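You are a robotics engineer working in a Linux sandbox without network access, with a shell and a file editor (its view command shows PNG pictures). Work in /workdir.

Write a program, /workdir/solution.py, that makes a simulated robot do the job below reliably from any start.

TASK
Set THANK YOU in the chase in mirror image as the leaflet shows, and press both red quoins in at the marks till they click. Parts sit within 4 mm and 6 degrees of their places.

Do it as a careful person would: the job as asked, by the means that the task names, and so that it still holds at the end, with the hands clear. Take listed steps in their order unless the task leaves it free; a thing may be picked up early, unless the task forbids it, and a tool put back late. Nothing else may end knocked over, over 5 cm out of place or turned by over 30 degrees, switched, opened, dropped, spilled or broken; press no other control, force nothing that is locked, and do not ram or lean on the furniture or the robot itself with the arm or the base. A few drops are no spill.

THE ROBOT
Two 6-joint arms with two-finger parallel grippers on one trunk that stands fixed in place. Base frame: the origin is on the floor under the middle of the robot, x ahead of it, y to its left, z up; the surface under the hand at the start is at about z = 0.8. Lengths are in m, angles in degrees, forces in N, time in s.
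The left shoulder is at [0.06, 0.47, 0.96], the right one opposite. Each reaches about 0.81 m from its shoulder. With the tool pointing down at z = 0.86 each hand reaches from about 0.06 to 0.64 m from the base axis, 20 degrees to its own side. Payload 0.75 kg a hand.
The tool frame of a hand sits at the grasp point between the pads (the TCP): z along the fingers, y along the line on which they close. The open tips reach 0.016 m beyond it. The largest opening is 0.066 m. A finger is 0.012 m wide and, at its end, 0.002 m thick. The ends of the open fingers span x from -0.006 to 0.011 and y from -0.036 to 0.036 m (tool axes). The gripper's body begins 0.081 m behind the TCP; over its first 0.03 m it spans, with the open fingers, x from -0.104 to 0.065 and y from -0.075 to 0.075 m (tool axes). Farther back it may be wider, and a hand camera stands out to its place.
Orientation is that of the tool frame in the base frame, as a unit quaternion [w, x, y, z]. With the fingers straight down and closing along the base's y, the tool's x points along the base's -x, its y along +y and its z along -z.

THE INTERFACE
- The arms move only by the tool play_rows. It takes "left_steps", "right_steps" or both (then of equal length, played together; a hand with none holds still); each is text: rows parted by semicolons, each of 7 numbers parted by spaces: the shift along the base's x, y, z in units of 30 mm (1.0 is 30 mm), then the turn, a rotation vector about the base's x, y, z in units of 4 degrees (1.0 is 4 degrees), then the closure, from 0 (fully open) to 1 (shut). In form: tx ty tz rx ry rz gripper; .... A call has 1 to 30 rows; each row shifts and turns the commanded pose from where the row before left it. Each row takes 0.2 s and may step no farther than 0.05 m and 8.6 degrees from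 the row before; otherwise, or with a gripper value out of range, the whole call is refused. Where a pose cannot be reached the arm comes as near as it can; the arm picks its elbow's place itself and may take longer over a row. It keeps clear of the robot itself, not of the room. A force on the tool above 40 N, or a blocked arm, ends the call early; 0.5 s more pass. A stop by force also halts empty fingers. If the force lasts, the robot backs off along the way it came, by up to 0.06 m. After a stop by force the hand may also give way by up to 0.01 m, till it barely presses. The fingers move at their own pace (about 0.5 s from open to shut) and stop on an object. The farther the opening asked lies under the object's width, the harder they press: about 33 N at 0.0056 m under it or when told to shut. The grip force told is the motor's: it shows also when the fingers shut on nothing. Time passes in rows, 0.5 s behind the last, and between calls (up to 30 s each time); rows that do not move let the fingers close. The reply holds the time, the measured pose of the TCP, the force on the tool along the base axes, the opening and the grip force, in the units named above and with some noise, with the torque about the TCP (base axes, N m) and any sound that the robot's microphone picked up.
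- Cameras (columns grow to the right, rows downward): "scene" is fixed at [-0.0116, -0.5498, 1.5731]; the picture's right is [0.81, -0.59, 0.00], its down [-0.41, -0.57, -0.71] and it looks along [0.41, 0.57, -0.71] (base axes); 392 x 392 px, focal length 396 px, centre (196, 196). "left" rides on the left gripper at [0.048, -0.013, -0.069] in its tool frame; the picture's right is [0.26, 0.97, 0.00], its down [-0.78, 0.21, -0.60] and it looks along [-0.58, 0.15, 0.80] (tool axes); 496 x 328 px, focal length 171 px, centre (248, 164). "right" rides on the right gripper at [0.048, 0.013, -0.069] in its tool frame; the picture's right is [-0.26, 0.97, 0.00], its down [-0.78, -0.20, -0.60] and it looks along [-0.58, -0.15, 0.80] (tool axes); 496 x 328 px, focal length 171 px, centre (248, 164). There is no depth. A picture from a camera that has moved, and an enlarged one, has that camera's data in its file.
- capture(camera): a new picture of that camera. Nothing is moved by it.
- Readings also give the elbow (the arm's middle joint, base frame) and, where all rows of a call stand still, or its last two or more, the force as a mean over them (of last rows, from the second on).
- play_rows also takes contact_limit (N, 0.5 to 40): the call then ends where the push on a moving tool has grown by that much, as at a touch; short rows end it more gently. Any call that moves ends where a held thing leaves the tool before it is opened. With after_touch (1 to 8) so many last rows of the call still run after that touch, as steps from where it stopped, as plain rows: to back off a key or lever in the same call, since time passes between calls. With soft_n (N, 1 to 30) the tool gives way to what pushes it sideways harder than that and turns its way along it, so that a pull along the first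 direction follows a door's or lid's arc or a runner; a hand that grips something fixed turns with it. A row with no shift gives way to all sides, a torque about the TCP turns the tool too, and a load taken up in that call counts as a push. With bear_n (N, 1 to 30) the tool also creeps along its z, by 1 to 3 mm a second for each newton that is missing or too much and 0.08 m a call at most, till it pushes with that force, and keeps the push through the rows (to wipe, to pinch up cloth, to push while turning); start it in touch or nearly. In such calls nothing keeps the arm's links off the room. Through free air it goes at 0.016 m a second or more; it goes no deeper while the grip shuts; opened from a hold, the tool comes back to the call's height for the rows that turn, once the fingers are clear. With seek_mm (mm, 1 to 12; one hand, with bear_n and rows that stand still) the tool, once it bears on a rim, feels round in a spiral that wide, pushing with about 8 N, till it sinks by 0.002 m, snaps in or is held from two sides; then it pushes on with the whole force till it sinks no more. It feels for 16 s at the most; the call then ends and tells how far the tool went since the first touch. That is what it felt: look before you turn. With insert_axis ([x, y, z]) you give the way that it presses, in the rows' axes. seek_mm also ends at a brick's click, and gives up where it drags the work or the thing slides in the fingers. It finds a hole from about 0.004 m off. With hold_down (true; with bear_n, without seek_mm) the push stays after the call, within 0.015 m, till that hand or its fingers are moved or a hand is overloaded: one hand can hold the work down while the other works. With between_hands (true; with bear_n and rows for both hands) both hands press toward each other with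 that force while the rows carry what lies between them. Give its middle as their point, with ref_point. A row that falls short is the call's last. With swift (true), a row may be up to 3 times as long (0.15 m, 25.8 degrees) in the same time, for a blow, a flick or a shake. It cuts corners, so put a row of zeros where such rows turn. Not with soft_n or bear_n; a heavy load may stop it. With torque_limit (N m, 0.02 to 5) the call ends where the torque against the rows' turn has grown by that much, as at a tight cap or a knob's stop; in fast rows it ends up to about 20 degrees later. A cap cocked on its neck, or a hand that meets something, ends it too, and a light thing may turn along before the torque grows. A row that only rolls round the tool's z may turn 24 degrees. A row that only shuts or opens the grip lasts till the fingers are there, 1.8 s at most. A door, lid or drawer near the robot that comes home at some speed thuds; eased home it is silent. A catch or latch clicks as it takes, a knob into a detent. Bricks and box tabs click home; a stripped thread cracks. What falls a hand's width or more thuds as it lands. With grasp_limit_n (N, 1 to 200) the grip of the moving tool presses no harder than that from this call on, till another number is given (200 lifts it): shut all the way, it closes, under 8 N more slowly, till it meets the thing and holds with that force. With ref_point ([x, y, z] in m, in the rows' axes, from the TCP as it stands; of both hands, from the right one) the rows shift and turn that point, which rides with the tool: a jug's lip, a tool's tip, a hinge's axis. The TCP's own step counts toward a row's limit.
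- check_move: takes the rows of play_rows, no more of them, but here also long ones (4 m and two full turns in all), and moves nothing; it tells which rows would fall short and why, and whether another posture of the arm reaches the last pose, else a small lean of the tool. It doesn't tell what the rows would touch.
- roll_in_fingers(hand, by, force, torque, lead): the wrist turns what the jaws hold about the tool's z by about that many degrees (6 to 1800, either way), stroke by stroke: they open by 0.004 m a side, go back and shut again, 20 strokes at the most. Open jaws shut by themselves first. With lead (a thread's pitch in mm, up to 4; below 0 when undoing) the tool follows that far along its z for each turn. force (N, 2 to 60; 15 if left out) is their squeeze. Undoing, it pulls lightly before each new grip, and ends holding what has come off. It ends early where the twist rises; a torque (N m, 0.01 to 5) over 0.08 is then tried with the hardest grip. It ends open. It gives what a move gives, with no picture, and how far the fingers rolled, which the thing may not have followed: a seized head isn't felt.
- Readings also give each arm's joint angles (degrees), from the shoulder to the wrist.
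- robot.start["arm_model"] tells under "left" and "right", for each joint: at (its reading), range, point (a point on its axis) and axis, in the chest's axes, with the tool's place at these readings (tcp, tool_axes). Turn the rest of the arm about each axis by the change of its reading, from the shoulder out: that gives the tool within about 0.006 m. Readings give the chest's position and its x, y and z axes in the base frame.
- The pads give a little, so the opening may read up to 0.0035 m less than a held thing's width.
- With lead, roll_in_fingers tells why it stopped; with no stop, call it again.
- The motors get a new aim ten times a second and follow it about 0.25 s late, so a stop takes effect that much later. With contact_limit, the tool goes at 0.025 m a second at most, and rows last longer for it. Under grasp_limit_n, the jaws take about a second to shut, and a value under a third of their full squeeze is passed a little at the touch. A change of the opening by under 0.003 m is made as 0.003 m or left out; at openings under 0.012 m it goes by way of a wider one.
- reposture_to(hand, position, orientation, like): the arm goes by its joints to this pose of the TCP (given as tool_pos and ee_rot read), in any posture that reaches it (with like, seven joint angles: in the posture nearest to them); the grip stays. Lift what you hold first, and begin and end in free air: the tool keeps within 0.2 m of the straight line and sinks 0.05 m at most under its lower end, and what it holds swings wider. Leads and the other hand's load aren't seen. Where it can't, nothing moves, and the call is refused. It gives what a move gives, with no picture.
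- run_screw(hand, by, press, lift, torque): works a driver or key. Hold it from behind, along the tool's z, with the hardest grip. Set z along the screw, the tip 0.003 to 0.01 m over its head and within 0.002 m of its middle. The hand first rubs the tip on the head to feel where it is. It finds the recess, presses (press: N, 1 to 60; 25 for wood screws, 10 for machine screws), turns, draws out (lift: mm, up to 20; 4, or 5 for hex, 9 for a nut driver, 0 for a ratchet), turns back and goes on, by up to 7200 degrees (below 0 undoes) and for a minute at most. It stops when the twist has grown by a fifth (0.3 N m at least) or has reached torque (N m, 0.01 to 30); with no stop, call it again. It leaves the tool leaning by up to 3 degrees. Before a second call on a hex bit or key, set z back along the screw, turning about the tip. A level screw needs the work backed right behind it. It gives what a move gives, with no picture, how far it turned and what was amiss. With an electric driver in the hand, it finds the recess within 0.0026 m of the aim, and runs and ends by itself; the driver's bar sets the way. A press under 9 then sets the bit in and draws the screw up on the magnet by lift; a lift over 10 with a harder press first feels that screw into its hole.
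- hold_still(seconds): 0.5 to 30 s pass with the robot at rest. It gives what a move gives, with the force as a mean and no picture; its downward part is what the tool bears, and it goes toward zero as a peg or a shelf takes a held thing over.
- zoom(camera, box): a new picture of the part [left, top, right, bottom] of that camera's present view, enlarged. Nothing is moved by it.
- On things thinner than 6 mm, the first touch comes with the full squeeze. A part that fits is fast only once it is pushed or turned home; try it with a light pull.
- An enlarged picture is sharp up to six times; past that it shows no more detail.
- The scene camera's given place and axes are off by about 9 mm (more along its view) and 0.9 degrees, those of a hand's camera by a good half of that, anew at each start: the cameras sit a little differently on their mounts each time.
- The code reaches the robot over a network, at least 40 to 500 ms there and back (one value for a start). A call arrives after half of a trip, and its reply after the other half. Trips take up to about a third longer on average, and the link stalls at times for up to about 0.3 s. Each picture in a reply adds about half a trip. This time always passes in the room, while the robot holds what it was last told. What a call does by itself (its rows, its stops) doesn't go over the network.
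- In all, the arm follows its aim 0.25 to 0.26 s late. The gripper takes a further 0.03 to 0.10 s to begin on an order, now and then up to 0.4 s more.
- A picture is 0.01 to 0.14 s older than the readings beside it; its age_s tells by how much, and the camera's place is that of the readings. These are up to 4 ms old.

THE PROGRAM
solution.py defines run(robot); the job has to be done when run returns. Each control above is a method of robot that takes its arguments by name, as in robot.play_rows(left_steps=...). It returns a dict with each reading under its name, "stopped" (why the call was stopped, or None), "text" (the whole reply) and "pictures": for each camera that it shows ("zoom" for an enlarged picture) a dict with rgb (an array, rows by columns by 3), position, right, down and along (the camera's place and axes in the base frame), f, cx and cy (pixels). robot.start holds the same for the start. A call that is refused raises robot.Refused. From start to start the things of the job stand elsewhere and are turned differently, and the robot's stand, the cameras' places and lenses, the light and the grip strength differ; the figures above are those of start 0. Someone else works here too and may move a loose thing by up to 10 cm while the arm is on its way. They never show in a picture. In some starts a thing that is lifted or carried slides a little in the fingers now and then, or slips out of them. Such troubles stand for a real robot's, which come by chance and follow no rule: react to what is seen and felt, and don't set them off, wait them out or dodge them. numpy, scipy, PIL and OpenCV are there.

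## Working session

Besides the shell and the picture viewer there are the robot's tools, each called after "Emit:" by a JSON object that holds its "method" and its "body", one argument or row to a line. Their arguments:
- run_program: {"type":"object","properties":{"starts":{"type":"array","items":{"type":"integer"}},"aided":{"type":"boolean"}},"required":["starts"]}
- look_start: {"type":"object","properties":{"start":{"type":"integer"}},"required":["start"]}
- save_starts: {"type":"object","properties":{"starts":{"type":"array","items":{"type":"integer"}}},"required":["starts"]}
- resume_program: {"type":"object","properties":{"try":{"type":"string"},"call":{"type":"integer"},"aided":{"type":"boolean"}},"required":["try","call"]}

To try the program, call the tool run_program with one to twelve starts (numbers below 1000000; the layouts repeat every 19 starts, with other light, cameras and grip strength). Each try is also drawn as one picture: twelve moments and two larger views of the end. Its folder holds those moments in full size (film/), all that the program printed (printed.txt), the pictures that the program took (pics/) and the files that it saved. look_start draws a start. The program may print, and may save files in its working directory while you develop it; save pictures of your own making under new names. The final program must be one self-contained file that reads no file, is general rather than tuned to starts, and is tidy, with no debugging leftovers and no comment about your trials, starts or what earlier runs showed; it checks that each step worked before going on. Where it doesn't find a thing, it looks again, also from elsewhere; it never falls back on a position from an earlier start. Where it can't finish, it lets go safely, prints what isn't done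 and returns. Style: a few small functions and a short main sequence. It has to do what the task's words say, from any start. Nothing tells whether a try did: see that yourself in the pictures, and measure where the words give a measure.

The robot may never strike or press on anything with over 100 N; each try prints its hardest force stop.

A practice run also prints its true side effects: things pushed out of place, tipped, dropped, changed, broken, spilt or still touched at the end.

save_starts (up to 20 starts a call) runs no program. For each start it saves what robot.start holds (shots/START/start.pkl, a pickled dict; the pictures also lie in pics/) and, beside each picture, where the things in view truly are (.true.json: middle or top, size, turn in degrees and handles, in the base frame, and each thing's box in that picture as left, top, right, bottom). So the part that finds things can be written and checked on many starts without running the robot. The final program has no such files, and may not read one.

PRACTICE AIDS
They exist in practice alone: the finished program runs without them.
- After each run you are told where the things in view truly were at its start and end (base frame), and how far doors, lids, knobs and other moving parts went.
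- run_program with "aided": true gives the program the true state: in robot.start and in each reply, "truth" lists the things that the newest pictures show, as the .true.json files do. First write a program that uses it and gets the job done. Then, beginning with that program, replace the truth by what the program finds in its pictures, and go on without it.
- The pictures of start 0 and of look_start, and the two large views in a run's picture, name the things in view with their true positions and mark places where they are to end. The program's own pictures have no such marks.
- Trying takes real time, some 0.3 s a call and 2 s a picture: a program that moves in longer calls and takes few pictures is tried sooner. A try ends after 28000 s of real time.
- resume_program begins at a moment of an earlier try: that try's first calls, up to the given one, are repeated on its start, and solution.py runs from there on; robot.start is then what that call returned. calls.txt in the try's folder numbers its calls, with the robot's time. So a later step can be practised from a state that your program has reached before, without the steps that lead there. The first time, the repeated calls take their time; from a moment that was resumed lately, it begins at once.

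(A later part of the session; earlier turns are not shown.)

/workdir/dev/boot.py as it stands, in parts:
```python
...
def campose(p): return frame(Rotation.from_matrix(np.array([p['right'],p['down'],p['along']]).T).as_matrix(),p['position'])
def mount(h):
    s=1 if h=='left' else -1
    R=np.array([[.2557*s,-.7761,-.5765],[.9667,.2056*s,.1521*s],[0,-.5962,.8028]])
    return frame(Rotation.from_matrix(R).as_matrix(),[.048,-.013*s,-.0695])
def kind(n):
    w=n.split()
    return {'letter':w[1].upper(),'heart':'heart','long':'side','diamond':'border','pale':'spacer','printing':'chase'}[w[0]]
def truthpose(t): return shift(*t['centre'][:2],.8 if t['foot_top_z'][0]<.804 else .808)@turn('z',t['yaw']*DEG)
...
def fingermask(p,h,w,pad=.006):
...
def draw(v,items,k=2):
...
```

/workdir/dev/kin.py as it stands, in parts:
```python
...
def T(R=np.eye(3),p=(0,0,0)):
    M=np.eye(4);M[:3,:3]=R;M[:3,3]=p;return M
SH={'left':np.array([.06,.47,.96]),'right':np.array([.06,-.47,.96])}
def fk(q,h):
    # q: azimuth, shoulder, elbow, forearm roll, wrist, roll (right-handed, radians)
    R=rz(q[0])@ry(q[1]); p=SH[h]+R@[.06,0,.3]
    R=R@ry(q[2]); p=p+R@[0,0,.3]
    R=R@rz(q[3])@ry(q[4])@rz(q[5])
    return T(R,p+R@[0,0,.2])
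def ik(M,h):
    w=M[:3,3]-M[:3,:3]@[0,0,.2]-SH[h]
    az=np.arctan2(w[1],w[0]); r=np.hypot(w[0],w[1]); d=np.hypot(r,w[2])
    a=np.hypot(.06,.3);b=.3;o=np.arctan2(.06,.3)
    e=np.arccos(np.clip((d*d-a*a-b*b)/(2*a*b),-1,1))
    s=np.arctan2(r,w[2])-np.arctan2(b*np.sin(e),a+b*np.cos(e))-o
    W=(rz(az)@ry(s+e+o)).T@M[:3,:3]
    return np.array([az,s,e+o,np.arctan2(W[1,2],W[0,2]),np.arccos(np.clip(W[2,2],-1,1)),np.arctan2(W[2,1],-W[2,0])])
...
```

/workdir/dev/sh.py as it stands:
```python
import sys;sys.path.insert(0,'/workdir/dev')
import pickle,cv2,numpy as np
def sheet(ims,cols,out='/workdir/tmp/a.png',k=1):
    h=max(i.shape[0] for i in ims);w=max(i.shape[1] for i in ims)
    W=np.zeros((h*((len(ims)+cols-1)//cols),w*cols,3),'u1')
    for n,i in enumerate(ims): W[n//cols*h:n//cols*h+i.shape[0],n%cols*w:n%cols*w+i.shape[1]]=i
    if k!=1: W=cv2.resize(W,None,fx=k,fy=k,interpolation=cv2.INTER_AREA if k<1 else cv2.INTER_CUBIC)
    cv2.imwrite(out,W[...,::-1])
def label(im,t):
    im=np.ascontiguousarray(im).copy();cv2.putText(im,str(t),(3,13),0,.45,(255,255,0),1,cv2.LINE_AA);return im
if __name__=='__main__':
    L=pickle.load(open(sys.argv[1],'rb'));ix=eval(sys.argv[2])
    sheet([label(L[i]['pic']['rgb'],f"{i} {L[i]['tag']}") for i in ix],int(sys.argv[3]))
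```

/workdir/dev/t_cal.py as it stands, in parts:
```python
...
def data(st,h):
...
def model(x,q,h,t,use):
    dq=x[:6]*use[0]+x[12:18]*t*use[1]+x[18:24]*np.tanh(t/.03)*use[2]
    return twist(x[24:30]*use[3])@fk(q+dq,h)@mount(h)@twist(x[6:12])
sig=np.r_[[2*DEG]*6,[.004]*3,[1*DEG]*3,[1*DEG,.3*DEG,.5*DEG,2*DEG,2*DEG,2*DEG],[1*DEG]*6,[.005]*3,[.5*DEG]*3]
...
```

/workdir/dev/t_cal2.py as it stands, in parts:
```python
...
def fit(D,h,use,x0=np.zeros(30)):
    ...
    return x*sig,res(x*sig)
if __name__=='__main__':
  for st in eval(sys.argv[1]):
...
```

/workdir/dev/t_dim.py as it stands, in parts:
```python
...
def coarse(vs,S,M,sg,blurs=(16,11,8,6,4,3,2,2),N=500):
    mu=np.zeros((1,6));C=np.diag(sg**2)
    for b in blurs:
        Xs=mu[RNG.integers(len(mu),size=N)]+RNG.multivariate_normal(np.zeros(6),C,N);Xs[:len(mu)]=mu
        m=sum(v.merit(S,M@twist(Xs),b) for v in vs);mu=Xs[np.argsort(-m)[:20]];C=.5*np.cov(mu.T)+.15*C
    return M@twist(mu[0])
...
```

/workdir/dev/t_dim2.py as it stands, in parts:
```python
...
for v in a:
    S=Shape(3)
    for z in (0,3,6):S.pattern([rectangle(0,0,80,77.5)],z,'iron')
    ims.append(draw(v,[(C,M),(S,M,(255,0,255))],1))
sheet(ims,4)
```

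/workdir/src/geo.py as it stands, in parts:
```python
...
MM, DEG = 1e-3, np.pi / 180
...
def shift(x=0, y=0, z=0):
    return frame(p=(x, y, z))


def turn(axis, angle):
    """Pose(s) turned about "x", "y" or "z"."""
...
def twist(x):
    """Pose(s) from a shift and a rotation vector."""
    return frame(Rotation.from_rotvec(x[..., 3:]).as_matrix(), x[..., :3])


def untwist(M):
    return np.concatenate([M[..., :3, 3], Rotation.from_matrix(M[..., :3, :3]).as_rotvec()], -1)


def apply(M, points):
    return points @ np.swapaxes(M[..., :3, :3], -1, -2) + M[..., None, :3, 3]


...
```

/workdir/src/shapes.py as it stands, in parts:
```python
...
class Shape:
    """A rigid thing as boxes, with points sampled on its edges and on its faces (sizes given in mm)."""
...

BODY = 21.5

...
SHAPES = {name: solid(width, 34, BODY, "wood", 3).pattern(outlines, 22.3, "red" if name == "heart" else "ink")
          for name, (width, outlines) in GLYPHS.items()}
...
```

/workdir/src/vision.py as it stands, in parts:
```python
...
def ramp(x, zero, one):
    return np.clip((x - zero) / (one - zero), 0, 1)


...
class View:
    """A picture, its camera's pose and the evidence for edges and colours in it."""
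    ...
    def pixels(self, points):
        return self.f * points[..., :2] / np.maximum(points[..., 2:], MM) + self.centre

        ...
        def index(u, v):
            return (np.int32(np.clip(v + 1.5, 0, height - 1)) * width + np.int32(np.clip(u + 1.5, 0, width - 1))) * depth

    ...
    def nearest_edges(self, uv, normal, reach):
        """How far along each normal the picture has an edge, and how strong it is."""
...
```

View /workdir/tmp/a.png

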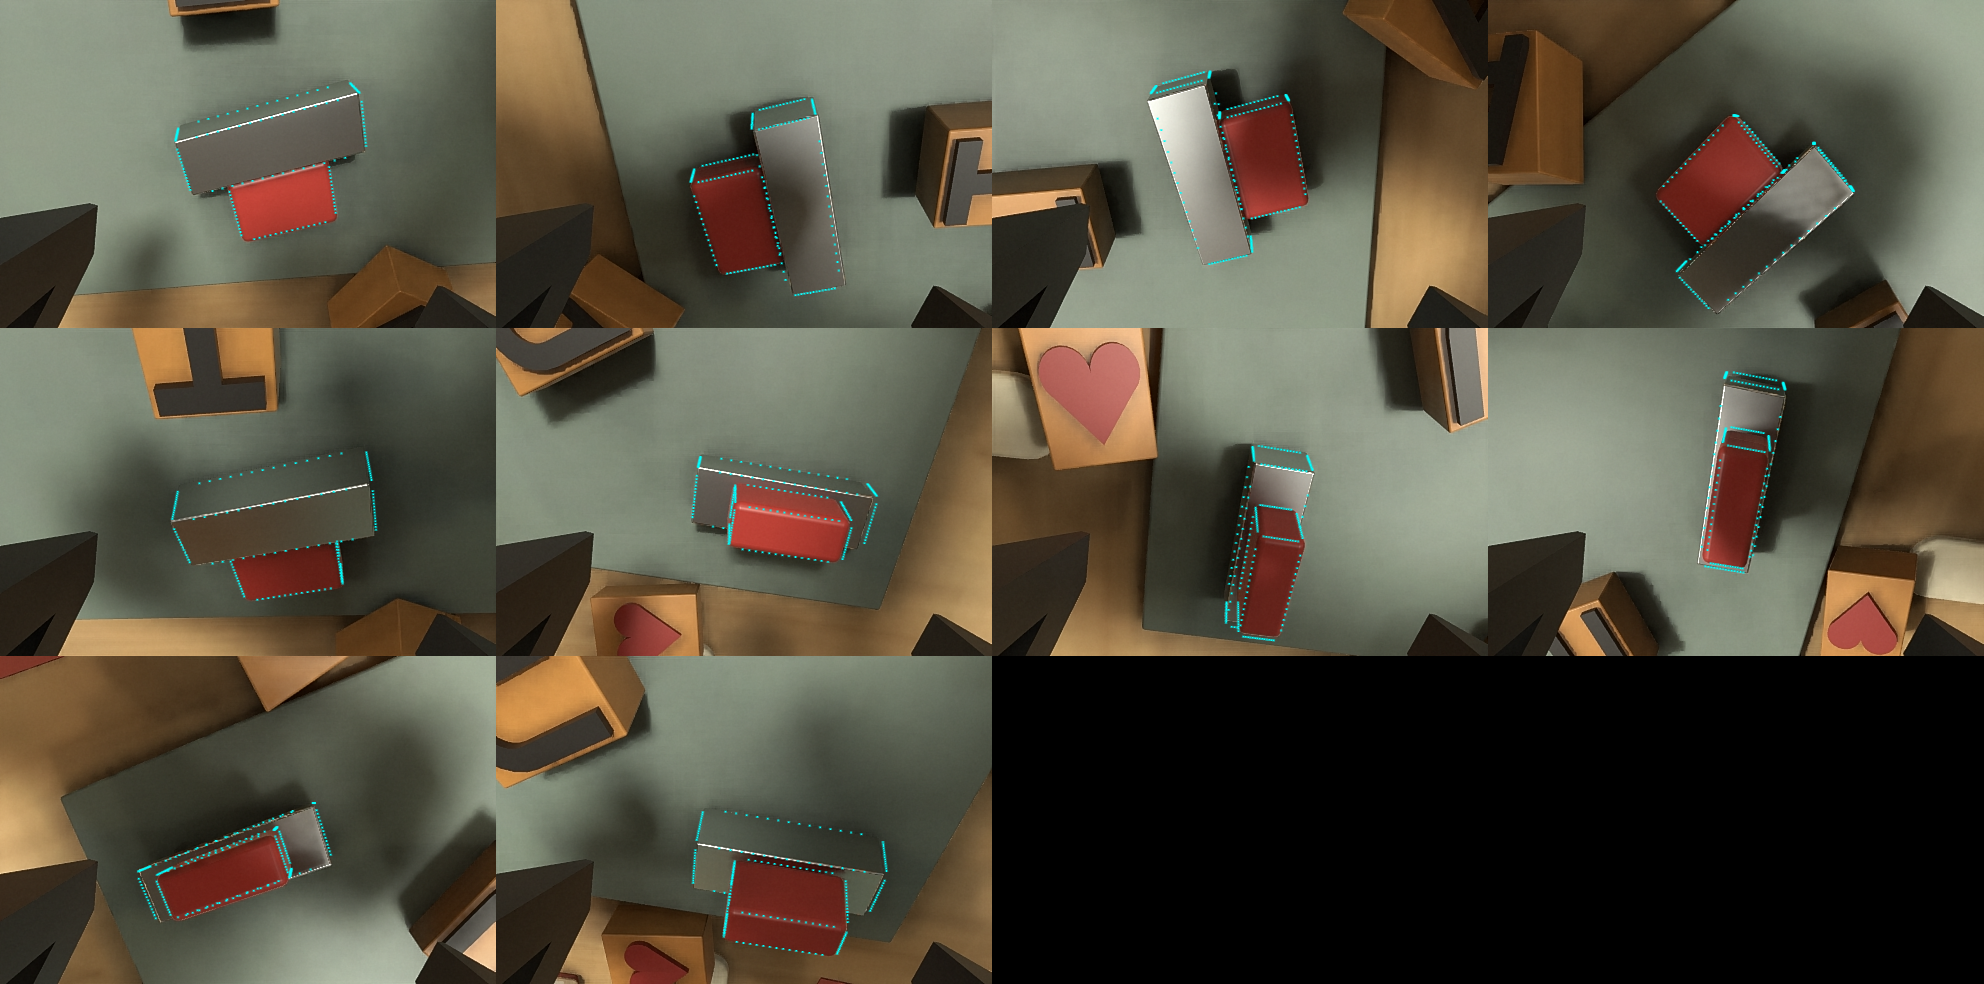

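```bash
cd /workdir && export OMP_NUM_THREADS=1 && sed -i 's/^BODY = 21.5/BODY = 21/' src/shapes.py && cat > dev/t_ba.py <<'E'
from t_cal2 import *
# bundle adjustment on edges: offsets, mount, focal scale, distortion, per-view noise
def load(st,h,runs=('011',)):
    x=fit(data(st,h),h,(1,0,0,0))[0];out=[];tr={}
    for run in runs:
        L=pickle.load(open(f'runs/{run}_start{st}/log.pkl','rb'))
        for l in L:
            for t in l['pr']['truth']: tr[t['name'],t['centre'][0],t['centre'][1]]=t
        for l in L:
            if l['h']!=h or l['tag'] in('scene','fingers'): continue
            q=ik(campose(l['pic'])@inv(mount(h)),h)
            out.append((q,View(l['pic'],model(x,q,h,np.zeros(6),(1,0,0,0)),fingermask(l['pic'],h,l['r'][h+'_width']))))
    return x,out,[(SHAPES[kind(t['name'])],truthpose(t),t['name']) for t in tr.values() if t['tilt']==0]
def ba(st,h,runs=('011',),free=(1,1,0)):
    x0,vs,items=load(st,h,runs);n=len(vs);m=len(items)
    sg=np.r_[sig[:12],.02*free[0]+1e-9,.02*free[1]+1e-9,.003*free[2]+1e-9,np.tile([.0005,.0005,.5*DEG],m),np.tile([.0005]*3+[.1*DEG]*3,n)];x=np.zeros(len(sg));x[:12]=x0[:12]/sig[:12]
    def cams(x): y=x*sg;return [shift(z=y[14])@fk(q+y[:6],h)@mount(h)@twist(y[6:12])@twist(y[15+3*m+6*i:][:6]) for i,(q,v) in enumerate(vs)]
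    def objs(x): y=(x*sg)[15:];return np.array([shift(*y[3*j:3*j+2])@M@turn('z',y[3*j+2]) for j,(s,M,_) in enumerate(items)])
    def pix(v,Pc,x):
        y=x*sg;p=Pc[:,:2]/Pc[:,2:];return v.f*(1+y[12])*p*(1+y[13]*(p**2).sum(1,keepdims=True))+v.centre
    for reach in (3,2,2):
        ms=[];O=objs(x)
        for (q,v),cam in zip(vs,cams(x)):
            acc=[]
            for j,(s,_,nm) in enumerate(items):
                M=inv(cam)@O[j]
                if M[2,3]<.03 or norm(M[:3,3])>.42: continue
                P,D,A,B=s.edges.swapaxes(0,1);eye=inv(M)[:3,3];ray=eye-P;ray/=norm(ray,axis=1,keepdims=True);a,b=(ray*A).sum(1),(ray*B).sum(1)
                ok=(np.maximum(a,b)>0)&(abs(np.minimum(a,b))>.12)&(apply(M,P)[:,2]>.03)&(P[:,2]>.01)
                P,D=P[ok],D[ok]
                if not len(P): continue
                uv=pix(v,apply(M,P),x);t=pix(v,apply(M,P+D*MM),x)-uv;nn=t[:,::-1]*[1,-1]/norm(t,axis=1,keepdims=True)
                off,g=v.nearest_edges(uv,nn,reach*max(1,v.f/250));w=ramp(g,.02,.06);k=w>0
                acc.append(np.c_[P,nn,(uv*nn).sum(1)+off,w,np.full(len(P),j)][k])
            ms.append(np.concatenate(acc) if acc else np.zeros((0,8)))
        def res(x):
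            O=objs(x);o=[]
            for (q,v),cam,a in zip(vs,cams(x),ms):
                M=(inv(cam)@O)[a[:,7].astype(int)];Pc=np.einsum('kij,kj->ki',M[:,:3,:3],a[:,:3])+M[:,:3,3]
                o.append(a[:,6]*((pix(v,Pc,x)*a[:,3:5]).sum(1)-a[:,5])/max(1,v.f/250))
            return np.concatenate(o)
        r=res(x);w=1/(1+(r/(reach*.3))**2)/1.;J=np.array([(res(x+1e-4*e)-r)/1e-4 for e in np.eye(len(x))]).T*w[:,None]
        H=J.T@J+np.eye(len(x));x-=np.linalg.solve(H,J.T@(w*r)+x)
    y=x*sg;sd=np.sqrt(np.diag(inv(H)))*sg;pv=y[15+3*m:].reshape(-1,6)
    print(st,h[0],y[:6]/DEG,y[6:9]*1e3,y[9:12]/DEG,'f%% %.2f(%.2f) k%% %.2f(%.2f) z %.1f(%.1f)'%(y[12]*100,sd[12]*100,y[13]*100,sd[13]*100,y[14]*1e3,sd[14]*1e3),'view',pv[:,:3].std()*1e3//.01/100,pv[:,3:].std()/DEG//.01/100,'px %.2f'%np.median(abs(r)))
    return y[:15]
if __name__=='__main__':
    for h in SH: ba(108,h,('011','012'),(1,1,1))
    for st in range(100,106):
        for h in SH: ba(st,h,free=(1,1,1))
E
time python3 dev/t_ba.py
```

```text
108 l [-0.29  0.63 -0.70  1.49  1.13 -1.23] [-3.49 -1.62 -1.54] [ 0.91  0.03 -0.13] f% -0.06(0.29) k% -0.01(0.08) z 1.5(1.3) view 0.16 0.01 px 0.34
108 r [ 0.18  0.35 -0.59 -0.80  0.63  1.68] [-0.58 -0.59 -7.83] [-0.09 -0.18  0.43] f% -0.20(0.25) k% -0.01(0.07) z 0.8(1.4) view 0.12 0.01 px 0.22
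100 l [ 0.98 -0.23 -0.40 -1.78  1.11  1.31] [ 6.76 -5.09  1.18] [ 0.24  0.31  0.18] f% 0.04(0.35) k% 0.12(0.09) z -1.4(2.1) view 0.17 0.02 px 0.45
100 r [-1.06  1.46 -1.96  0.34  4.17 -3.35] [-1.84  3.15  2.18] [-0.49  0.57 -0.50] f% 0.68(0.32) k% 0.27(0.12) z 1.0(1.7) view 0.29 0.02 px 0.25
101 l [-1.69  0.19 -0.37  3.98  0.25 -2.09] [-0.91 -1.37 -0.30] [-0.27  0.14 -0.49] f% -0.15(0.32) k% 0.07(0.07) z 1.2(2.0) view 0.2 0.03 px 0.29
101 r [-0.63 -0.37  0.28  2.09 -0.18  1.92] [-0.22 -2.14  4.65] [-0.32  0.09  0.67] f% 0.04(0.26) k% 0.04(0.13) z -2.0(1.6) view 0.11 0.02 px 0.24
102 l [ 1.25  1.74 -2.33 -1.26  3.75 -0.10] [-2.55 -5.29 -5.28] [-0.34  0.08  0.19] f% 0.20(0.32) k% -0.02(0.08) z 1.5(2.0) view 0.22 0.03 px 0.46
102 r [ 0.04  0.18 -0.22 -0.52  0.63  1.41] [-1.55  1.42 -5.87] [ 0.07 -0.43  0.22] f% -0.04(0.26) k% 0.09(0.08) z 2.5(1.8) view 0.14 0.01 px 0.22
103 l [-0.07 -0.00 -0.03 -0.00 -0.01 -0.16] [ 2.49 -1.97  8.96] [-0.51  0.04 -0.18] f% -0.07(0.27) k% -0.03(0.07) z 0.6(1.9) view 0.11 0.02 px 0.22
103 r [ 0.56  1.78 -1.92 -3.64  3.55  0.17] [ 3.51  0.49 -1.75] [ 0.96 -0.26 -0.38] f% -0.09(0.43) k% 0.01(0.09) z 1.2(1.9) view 0.2 0.02 px 0.43
104 l [-0.10  0.39 -1.08  0.96  1.76 -2.80] [-4.70 -0.43  0.84] [-0.05  0.74 -0.01] f% 0.20(0.30) k% 0.06(0.08) z -0.2(2.0) view 0.25 0.03 px 0.39
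104 r [ 0.87 -0.10  1.13 -0.75 -2.84  4.95] [ 0.90 -1.97  2.51] [ 0.32 -0.93  0.79] f% -0.19(0.31) k% -0.01(0.08) z 1.0(1.9) view 0.27 0.04 px 0.35
105 l [ 1.25 -0.60  0.53 -3.65 -0.63  0.82] [ 2.26 -4.11  0.30] [-0.05 -0.18 -0.03] f% -0.20(0.27) k% 0.01(0.07) z -2.1(1.9) view 0.22 0.04 px 0.37
105 r [ 0.17 -0.44  0.72  0.11 -1.26  1.27] [-0.90  1.28 -3.91] [ 0.07 -0.47  0.11] f% 0.03(0.29) k% 0.02(0.07) z 1.9(1.7) view 0.14 0.02 px 0.21
real	0m27.983s
user	0m25.693s
sys	0m0.431s
```

```bash
cd /workdir && export OMP_NUM_THREADS=1 && cat > dev/t_ba2.py <<'E'
from t_ba import *
C={}
for st in range(100,112):
    for h in SH: C[st,h]=ba(st,h,('011','012') if st==108 else('011',),(0,0,0))[:12]
pickle.dump(C,open('tmp/cal.pkl','wb'))
E
python3 dev/t_ba2.py >/dev/null; sed -i "s|^X={h:fit.*|X={h:np.r_[pickle.load(open('tmp/cal.pkl','rb'))[108,h],np.zeros(18)] for h in SH}|" dev/t_dim.py; sed -i "s/S=Shape(3)$/S=Shape(3)/; s/for z in (0,3,6):S.pattern(\[rectangle(0,0,80,77.5)\],z,'iron')/for z in (0,4,8):\n        r=rectangle(0,0,80,77.5)\n        for p,q in zip(r,r[1:]+r[:1]): S.edge((*p,z),(*q,z),(0,0,1),(0,0,1))/; s/^sheet(ims,4)/sheet(ims[-4:],2,k=1.5)/" dev/t_dim2.py; python3 dev/t_dim.py; python3 dev/t_dim2.py
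```

```text
[ 49.76  14.25  15.28  29.28  10.56  34.26] sd [ 0.22  0.21  0.15  0.15  0.16  0.25]
  pose [ -0.16   0.01   0.99 568.97   0.99   0.01   0.16 282.63  -0.01   1.00  -0.01 818.16]
  pose [ -0.01  -1.00   0.04 592.30   1.00  -0.01  -0.05 432.97   0.05   0.04   1.00 810.70]
[('printing chase', [0.525, 0.024, 0.809], [0.184, 0.179, 0.018], -94.0, [0.8, 0.818]), ('letter o block', [0.499, 0.338, 0.82], [0.027, 0.034, 0.023], -46.0, [0.808, 0.831])]
O [ 498.60  338.38  810.04]
[ 26.69  33.27  20.46] sd [ 0.28  0.29  0.44]
  pose [ -0.69  -0.72  -0.01 498.41   0.72  -0.69   0.02 338.33  -0.02   0.01   1.00 810.76]
[ 131.76   12.34   17.71] sd [ 0.71  0.15  0.50]
  pose [   1.00   -0.01   -0.00  514.06    0.01    1.00    0.00 -254.42    0.00   -0.00    1.00  808.29]
[ 130.77    9.85   19.39] sd [ 0.79  0.21  0.66]
  pose [   1.00   -0.01   -0.00  513.47    0.01    1.00    0.00 -175.19    0.00   -0.00    1.00  807.99]
[ 131.62   12.46   20.60] sd [ 0.68  0.15  0.51]
  pose [   1.00   -0.01   -0.00  513.86    0.01    1.00   -0.00 -214.30    0.00    0.00    1.00  808.39]
[ 0.53  0.02  0.80]
```

View /workdir/tmp/a.png

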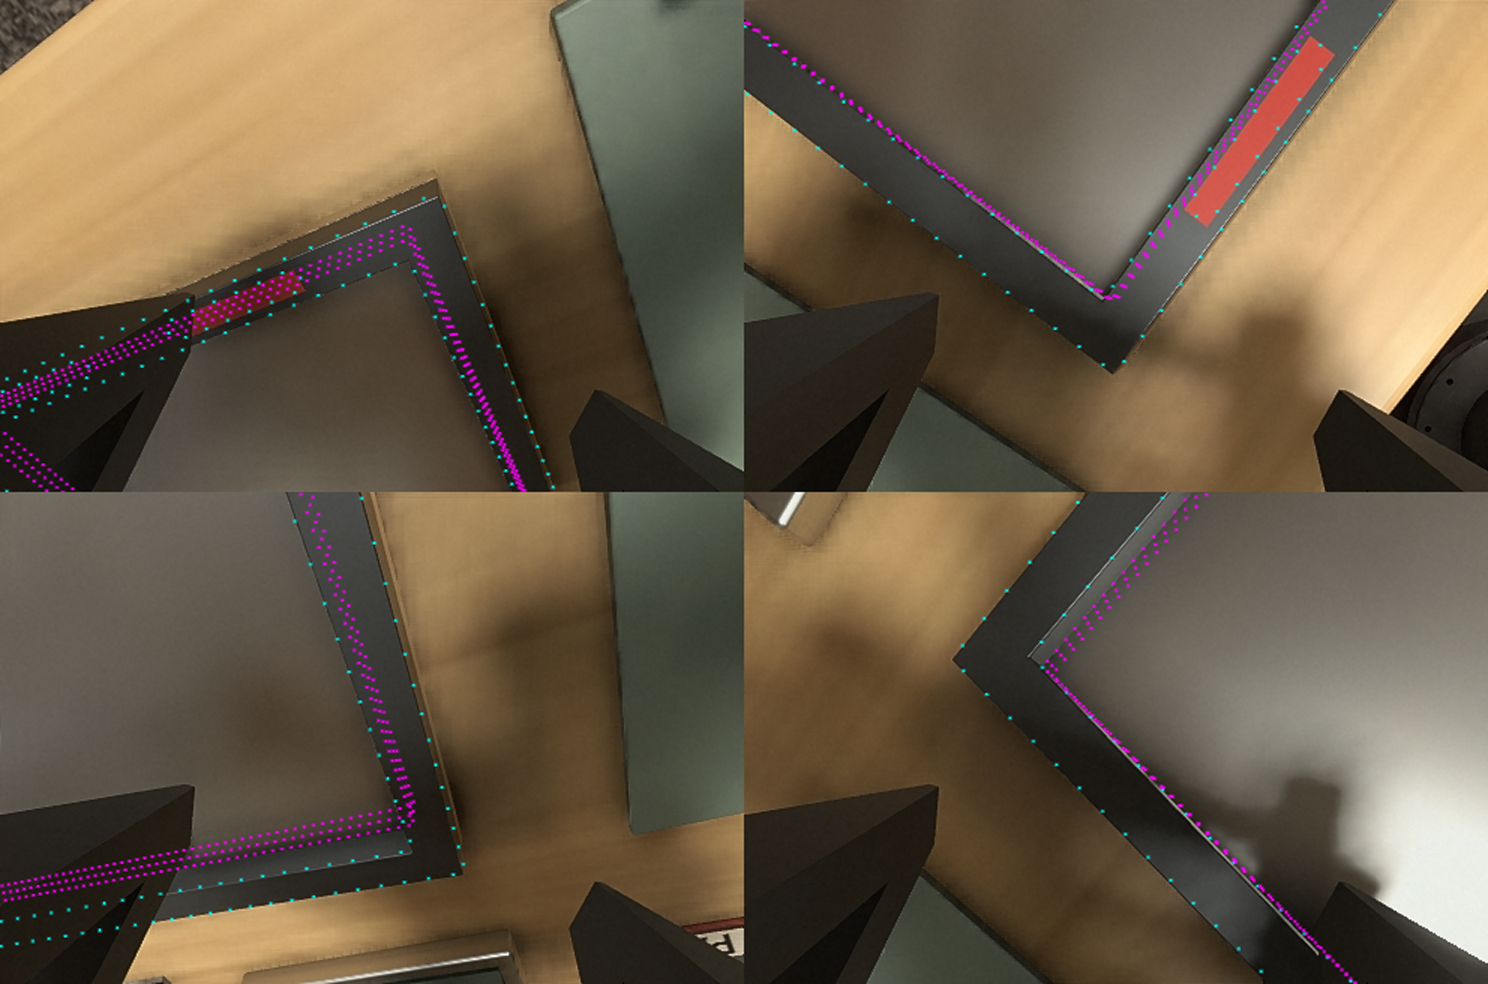

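```bash
cd /workdir && export OMP_NUM_THREADS=1 && python3 - <<'E'
s=open('dev/t_ba.py').read()
s=s.replace("np.tile([.0005]*3+[.1*DEG]*3,n)]","np.tile([.0003]*3+[.05*DEG]*3,n),[.001]*8]")
s=s.replace("acc.append(np.c_[P,nn,(uv*nn).sum(1)+off,w,np.full(len(P),j)][k])","acc.append(np.c_[P,nn,(uv*nn).sum(1)+off,w,np.full(len(P),j),dP(P,A[ok],B[ok],nm).reshape(len(P),-1)][k])")
s=s.replace("np.zeros((0,8)))","np.zeros((0,32)))")
s=s.replace("a[:,:3])+M[:,:3,3]","a[:,:3]+a[:,8:].reshape(-1,3,8)@(x*sg)[-8:])+M[:,:3,3]")
s=s.replace("pv=y[15+3*m:]","print('   dims',y[-8:]*1e3,sd[-8:]*1e3);pv=y[15+3*m:-8]")
s=s.replace("def ba(","""def dP(P,A,B,nm):
    d=np.zeros((len(P),3,8));g=(A*B).sum(1)>.5
    if 'block' in nm:
        d[~g,0,0]=(A+B)[~g,0]/2;d[~g,1,1]=(A+B)[~g,1]/2;d[~g,2,2]=P[~g,2]/.021;d[g,2,3]=1;d[g,:2,4]=P[g,:2]/.0306
    elif 'chase' not in nm:
        d[~g,0,5]=(A+B)[~g,0]/2;d[~g,1,6]=(A+B)[~g,1]/2;d[~g,2,7]=P[~g,2]/.02
    return d
def ba(""")
s=s[:s.index("if __name__")]+"""
for h in SH: ba(108,h,('011','012'),(0,0,0))
for st in (101,103,104,109,111): ba(st,'left',free=(0,0,0))
for st in (101,102,103): ba(st,'right',free=(0,0,0))
"""
open('dev/t_ba3.py','w').write(s)
E
python3 dev/t_ba3.py
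```

```text
   dims [-0.10 -0.06 -0.56 -0.03 -0.26 -0.44 -0.48  0.80] [ 0.10  0.10  0.27  0.27  0.09  0.66  0.72  0.36]
108 l [-0.28  0.46 -0.63  1.47  1.16 -1.21] [-3.52 -1.59 -1.58] [ 0.93  0.03 -0.12] f% -0.00(0.00) k% -0.00(0.00) z -0.0(0.0) view 0.1 0.0 px 0.34
   dims [ 0.06  0.44  0.38  0.49 -0.14 -0.10 -0.12 -0.38] [ 0.60  0.69  0.47  0.50  0.74  0.19  0.05  0.12]
108 r [ 0.17  0.22 -0.48 -0.79  0.57  1.68] [-0.52 -0.67 -8.13] [-0.10 -0.19  0.42] f% -0.00(0.00) k% 0.00(0.00) z -0.0(0.0) view 0.1 0.0 px 0.22
   dims [ 0.03 -0.00 -0.49 -0.02 -0.39 -0.05  0.06  0.09] [ 0.11  0.13  0.26  0.25  0.11  0.53  0.21  0.23]
101 l [-1.64  0.08 -0.34  3.93  0.25 -2.02] [-0.92 -1.36 -0.86] [-0.32  0.15 -0.45] f% -0.00(0.00) k% 0.00(0.00) z 0.0(0.0) view 0.15 0.01 px 0.28
   dims [ 0.01 -0.04 -0.21  0.12 -0.26  0.09 -0.10 -0.17] [ 0.11  0.11  0.30  0.30  0.12  0.57  0.22  0.42]
103 l [-0.08 -0.10 -0.02  0.01  0.03 -0.15] [ 2.47 -2.09  9.08] [-0.51  0.04 -0.18] f% -0.00(0.00) k% -0.00(0.00) z 0.0(0.0) view 0.07 0.01 px 0.22
   dims [ 0.14  0.14 -0.16  0.49 -0.45 -0.08 -0.59  0.01] [ 0.12  0.14  0.33  0.32  0.12  0.75  0.16  0.29]
104 l [-0.12  0.47 -1.04  1.01  1.68 -2.79] [-4.51 -0.10  0.59] [-0.05  0.72 -0.03] f% 0.00(0.00) k% 0.00(0.00) z 0.0(0.0) view 0.18 0.01 px 0.36
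   dims [ 0.07 -0.22 -0.49 -0.15 -0.72  0.17 -0.41  0.21] [ 0.14  0.14  0.31  0.31  0.13  0.63  0.20  0.26]
109 l [-1.74 -0.05  0.05  3.73 -0.71  0.39] [ 2.15 -0.01  2.04] [-0.41 -0.43 -0.34] f% -0.00(0.00) k% -0.00(0.00) z -0.0(0.0) view 0.15 0.01 px 0.34
   dims [ 0.06  0.46 -0.72  0.30 -0.85 -0.72 -0.52  1.48] [ 0.14  0.15  0.35  0.35  0.14  0.68  0.25  0.34]
111 l [ 0.10  0.01 -0.40  0.10  0.79 -0.32] [-3.40 -0.18 -4.22] [-0.13 -0.36 -0.14] f% -0.00(0.00) k% 0.00(0.00) z -0.0(0.0) view 0.12 0.01 px 0.42
   dims [ 0.27  0.01  0.20  0.79 -0.68 -0.21  0.10 -0.30] [ 0.53  0.53  0.35  0.32  0.42  0.35  0.08  0.17]
101 r [-0.64 -0.37  0.48  2.13 -0.34  1.95] [-0.19 -2.75  5.67] [-0.32  0.07  0.67] f% -0.00(0.00) k% -0.00(0.00) z -0.0(0.0) view 0.09 0.01 px 0.23
   dims [ 0.34 -0.57 -0.23  0.53 -0.28 -0.28 -0.20 -0.32] [ 0.47  0.50  0.40  0.38  0.43  0.32  0.08  0.15]
102 r [ 0.05 -0.00 -0.22 -0.53  0.70  1.41] [-1.58  1.77 -6.31] [ 0.07 -0.43  0.23] f% -0.00(0.00) k% 0.00(0.00) z 0.0(0.0) view 0.1 0.01 px 0.23
   dims [ 0.29 -0.19  0.19 -0.53  0.51  0.12  0.21 -0.81] [ 0.59  0.75  0.51  0.47  0.64  0.36  0.09  0.27]
103 r [ 0.56  1.68 -1.86 -3.65  3.53  0.17] [ 3.41  0.52 -2.20] [ 0.95 -0.25 -0.36] f% -0.00(0.00) k% 0.00(0.00) z 0.0(0.0) view 0.12 0.01 px 0.40
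```

```bash
cd /workdir && export OMP_NUM_THREADS=1 && cat > dev/t_fing.py <<'E'
from t_dim import *
C=pickle.load(open('tmp/cal.pkl','rb'))
def fing(d,w=66):
    ax,ay,bx,cx,cy,dx,ex=d;S=Shape(1);n=(.45,0,-.9);rows=[]
    for s in (-1,1):
        for a,b,k in (((ax,ay,16),(cx,cy,-14),10),((ax,0,16),(bx,0,16),4),((bx,0,16),(dx,0,-14),10)):
            a,b=[np.array([p[0],s*(w/2+p[1]),p[2]])*MM for p in (a,b)]
            rows+=[[a+(b-a)*t,(b-a)/norm(b-a),n,n] for t in (np.arange(k)+.8)/(k+.6)]
    S.edges=np.array(rows);S.skin=np.array([[(0,s*(w/2+.5)*MM,z*MM),n] for s in(-1,1) for z in (10,5,0,-5)]);S.colour=np.full(8,7);return S
d=np.array([6,1.5,-4,12,14,-11,0.]);sets=[]
for st in range(100,112):
    Lg=pickle.load(open(f'runs/011_start{st}/log.pkl','rb'))
    for h,i in (('left',1),('right',13)):
        vs=[View(Lg[k]['pic'],np.eye(4)) for k in (i+1,i+2)];M=inv(mount(h)@twist(C[st,h][6:]))
        sets.append([h,vs,M,M.copy(),Lg[i]['r'][h+'_width']])
print([s[4] for s in sets])
for rep in range(3):
    S=fing(d)
    for s in sets: s[2]=coarse(s[1],S,s[3],np.array([.0015,.0015,.002,.005,.005,.01]),(8,6,4,3,2),300)
    for reach in (8,5,3):
        Hs=np.zeros((7,7));gs=np.zeros(7);st=[];S=fing(d);tot=[]
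        for s in sets:
            h,vs,M,M0,_=s;ms=[]
            for v in vs:
                P,D=S.edges[:,0],S.edges[:,1];uv=v.pixels(apply(M,P));t=v.pixels(apply(M,P+D*MM))-uv;n=t[:,::-1]*[1,-1]/norm(t,axis=1,keepdims=True)
                off,g=v.nearest_edges(uv,n,reach);ms.append((n,(uv*n).sum(1)+off,ramp(g,.05,.12)))
            def res(x):
                P=fing(d+x[:7]).edges[:,0];N=twist(x[7:])@M
                return np.concatenate([w*((v.pixels(apply(N,P))*n).sum(1)-t) for v,(n,t,w) in zip(vs,ms)])
            def pri(x): return untwist(twist(x[7:])@M@inv(M0))/np.array([.002,.002,.003,.3*DEG,.3*DEG,.3*DEG])
            r=res(np.zeros(13));w=1/(1+(r/(reach*.3))**2);tot+=list(abs(r[r!=0]))
            f=lambda x:np.r_[res(x)*w,pri(x)];r=f(np.zeros(13));J=np.array([(f(e*1e-5)-r)/1e-5 for e in np.eye(13)]).T
            H=J.T@J;g=J.T@r;K=inv(H[7:,7:]);Hs+=H[:7,:7]-H[:7,7:]@K@H[7:,:7];gs+=g[:7]-H[:7,7:]@K@g[7:];st.append((K,H[7:,:7],g[7:]))
        dd=-np.linalg.solve(Hs+np.eye(7)*.1,gs);d=d+dd
        for s,(K,B,g) in zip(sets,st): s[2]=twist(-K@(g+B@dd))@s[2]
    print(d,np.median(tot))
E=np.array([untwist(inv(s[3])@s[2]) for s in sets])/[MM,MM,MM,DEG,DEG,DEG];print(E[::2].mean(0),E[::2].std(0),'\n',E[1::2].mean(0),E[1::2].std(0))
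sheet([draw(v,[(fing(d),s[2])],1) for s in sets[:4] for v in s[1]],4)
E
python3 dev/t_fing.py
```

```text
[0.0659, 0.0659, 0.0659, 0.0659, 0.0659, 0.0659, 0.066, 0.066, 0.066, 0.066, 0.0659, 0.0659, 0.066, 0.066, 0.0661, 0.0661, 0.066, 0.066, 0.0661, 0.0661, 0.0661, 0.0661, 0.066, 0.066]
[ 9.90 -2.42 -1.03 16.52  9.02 -6.70  0.00] 0.23923946917057037
[10.05 -2.86 -1.05 16.73  8.45 -6.54  0.00] 0.2569483369588852
[10.03 -2.81 -1.05 16.71  8.50 -6.55  0.00] 0.2523680329322815
[ 0.03 -0.86 -0.25 -0.50 -0.00  0.34] [ 0.43  0.35  1.19  0.19  0.08  0.24] 
 [ 0.27  0.84 -0.88  0.37 -0.00 -0.17] [ 0.56  0.27  1.51  0.21  0.07  0.36]
```

View /workdir/tmp/a.png

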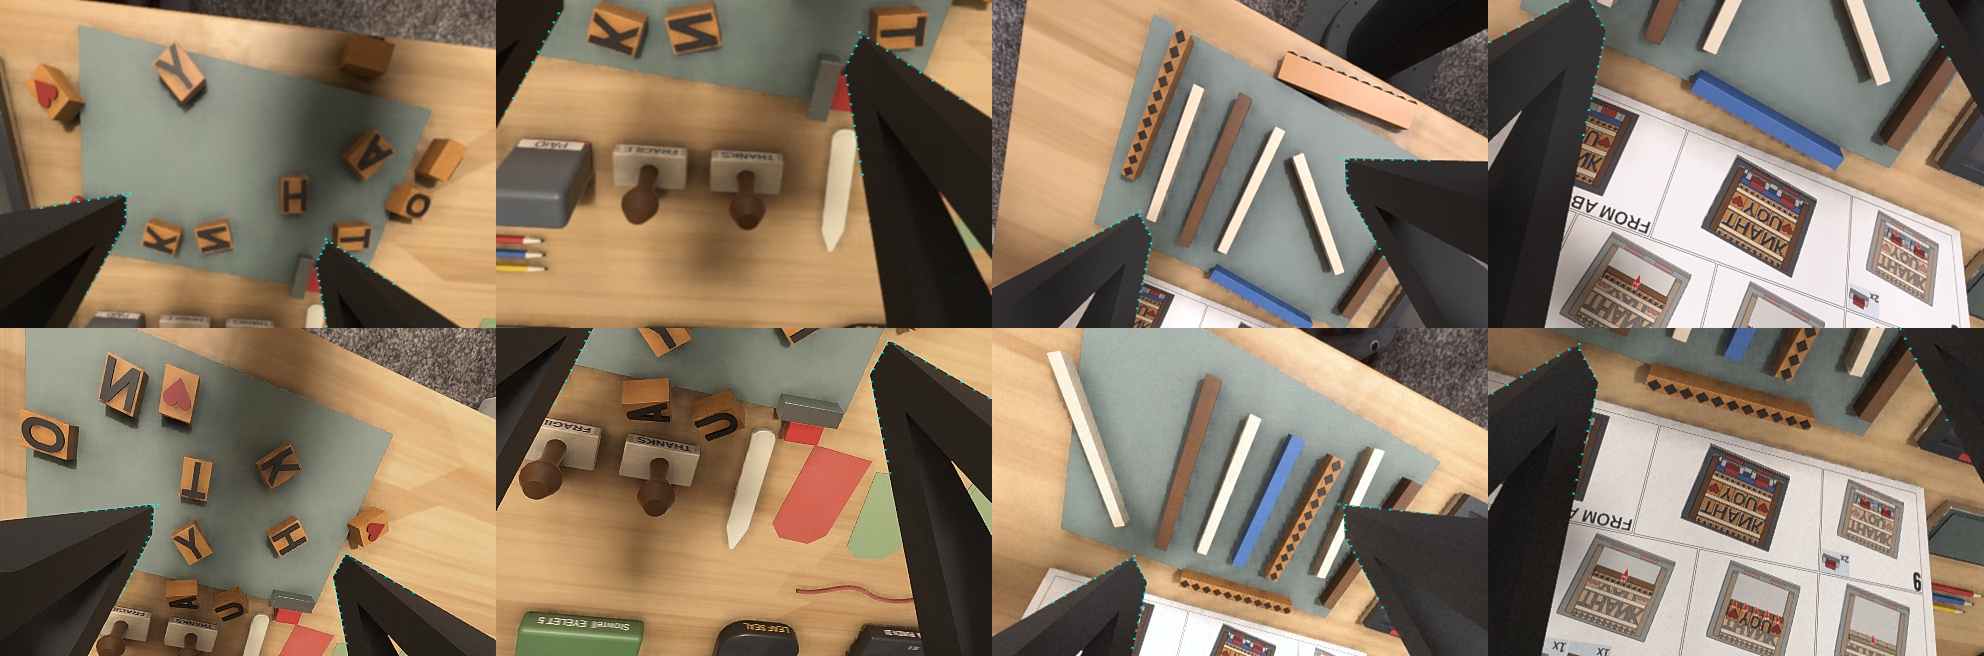

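```bash
cd /workdir && export OMP_NUM_THREADS=1 && python3 - <<'E'
s=open('dev/t_fing.py').read()
s=s.replace("ax,ay,bx,cx,cy,dx,ex=d;","ax,ay,bx,cx,cy,dx,az,by,dy,bz=d;")
s=s.replace("(((ax,ay,16),(cx,cy,-14),10),((ax,0,16),(bx,0,16),4),((bx,0,16),(dx,0,-14),10)):","(((ax,ay,az),(cx,cy,-14),10),((ax,by,az),(bx,by,az+bz),4),((bx,by,az+bz),(dx,by+dy,-14),10))[:3 if w>20 else 1]:")
s=s.replace("d=np.array([6,1.5,-4,12,14,-11,0.])","d=np.array([10,-1,-1,16.7,9.5,-6.5,16,0,0,0.])")
s=s.replace("(i+1,i+2)];","(i+1,i+2,i+3,i+4)];")
s=s.replace("coarse(s[1],","coarse(s[1][:2],")
s=s.replace("for v in vs:\n                P,D=S.edges[:,0],S.edges[:,1]","for v,w in zip(vs,W):\n                S=fing(d,w);P,D=S.edges[:,0],S.edges[:,1]")
s=s.replace("P=fing(d+x[:7]).edges[:,0];N","PP={w:fing(d+x[:7],w).edges[:,0] for w in (66,0)};N")
s=s.replace("apply(N,P))*n).sum(1)-t) for v,(n,t,w) in zip(vs,ms)","apply(N,PP[o]))*n).sum(1)-t) for v,(n,t,w),o in zip(vs,ms,W)")
s=s.replace("sets=[]","sets=[];W=(66,66,0,0)")
s=s.replace(":7",":10").replace("7:","10:").replace("(7,7)","(10,10)").replace("zeros(7)","zeros(10)").replace("eye(7)*.1","eye(10)*.5").replace("(13)","(16)")
s=s.replace("print([s[4] for s in sets])","print(Lg[4]['r']['left_width'],Lg[16]['r']['right_width'])")
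s=s.replace("[(fing(d),s[2])],1) for s in sets[:4] for v in s[1]],4)","[(fing(d,w),s[2])],2) for s in sets[2:4] for v,w in list(zip(s[1],W))[::2]],2,k=.8)")
open('dev/t_fing.py','w').write(s)
E
python3 dev/t_fing.py
```

```text
0.0 0.0
[10.19  0.40  0.78 15.38 12.15 -8.36 12.23 -1.35  2.45 -0.00] 0.12850619107484818
[10.19  0.40  0.79 15.38 12.16 -8.36 12.22 -1.35  2.45  0.00] 0.1262129247188568
[10.19  0.40  0.79 15.38 12.16 -8.37 12.21 -1.35  2.45  0.00] 0.12767742574214935
[-0.02 -0.99  0.16  0.02  0.00  0.15] [ 0.43  0.40  1.24  0.08  0.06  0.31] 
 [ 0.23  0.99 -0.44 -0.03 -0.01  0.07] [ 0.53  0.26  1.42  0.14  0.05  0.45]
```

View /workdir/tmp/a.png

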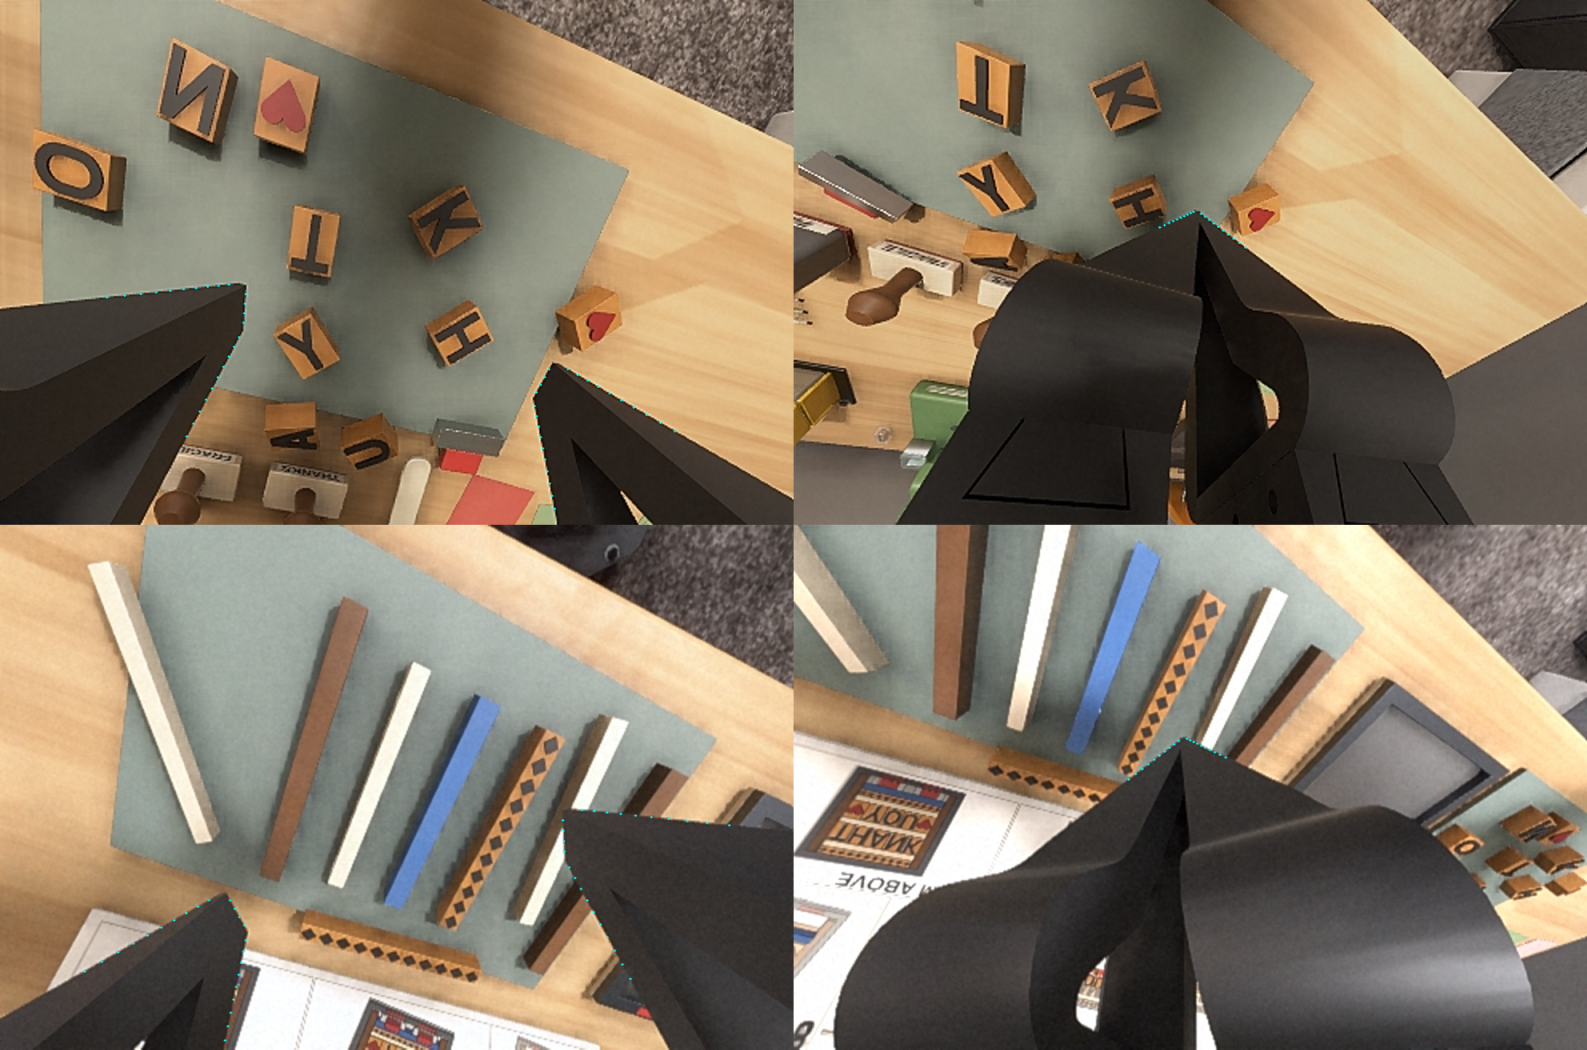

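```bash
cd /workdir && export OMP_NUM_THREADS=1 && python3 - <<'E'
s=open('dev/t_fing.py').read()
s=s.replace("ax,ay,bx,cx,cy,dx,az,by,dy,bz=d;","ax,ay,bx,cx,cy,dx,sh,by,dy,bz=d;az=16;w=w or sh;")
s=s.replace("[10,-1,-1,16.7,9.5,-6.5,16,0,0,0.]","[8.4,1.8,-1.4,14,14,-11,-2.8,0,2.5,0.]")
s=s[:s.index("sheet([")]
open('dev/t_fing.py','w').write(s)
E
python3 dev/t_fing.py; python3 - <<'E'
import pickle,cv2,numpy as np,sys
sys.path.insert(0,'dev')
from sh import *
ims=[]
for st in (100,102,104,108):
    L=pickle.load(open(f'runs/011_start{st}/log.pkl','rb'));ims.append(cv2.resize(L[0]['pic']['rgb'],None,fx=2,fy=2,interpolation=cv2.INTER_CUBIC))
sheet(ims,2)
E
```

```text
0.0 0.0
[  8.39   2.06  -1.48  14.33  15.50 -11.97  -3.32   0.24   2.82  -0.01] 0.13079756498336792
[  8.41   2.01  -1.45  14.35  15.46 -11.97  -3.17   0.16   2.84   0.01] 0.12392354011535645
[  8.41   2.01  -1.44  14.35  15.46 -11.97  -3.17   0.16   2.84   0.00] 0.12465236335992813
[-0.10 -0.38  0.21  0.02  0.01  0.14] [ 0.48  0.33  1.32  0.08  0.07  0.31] 
 [ 0.16  0.41 -0.24 -0.02 -0.01  0.08] [ 0.57  0.25  1.58  0.14  0.07  0.45]
```

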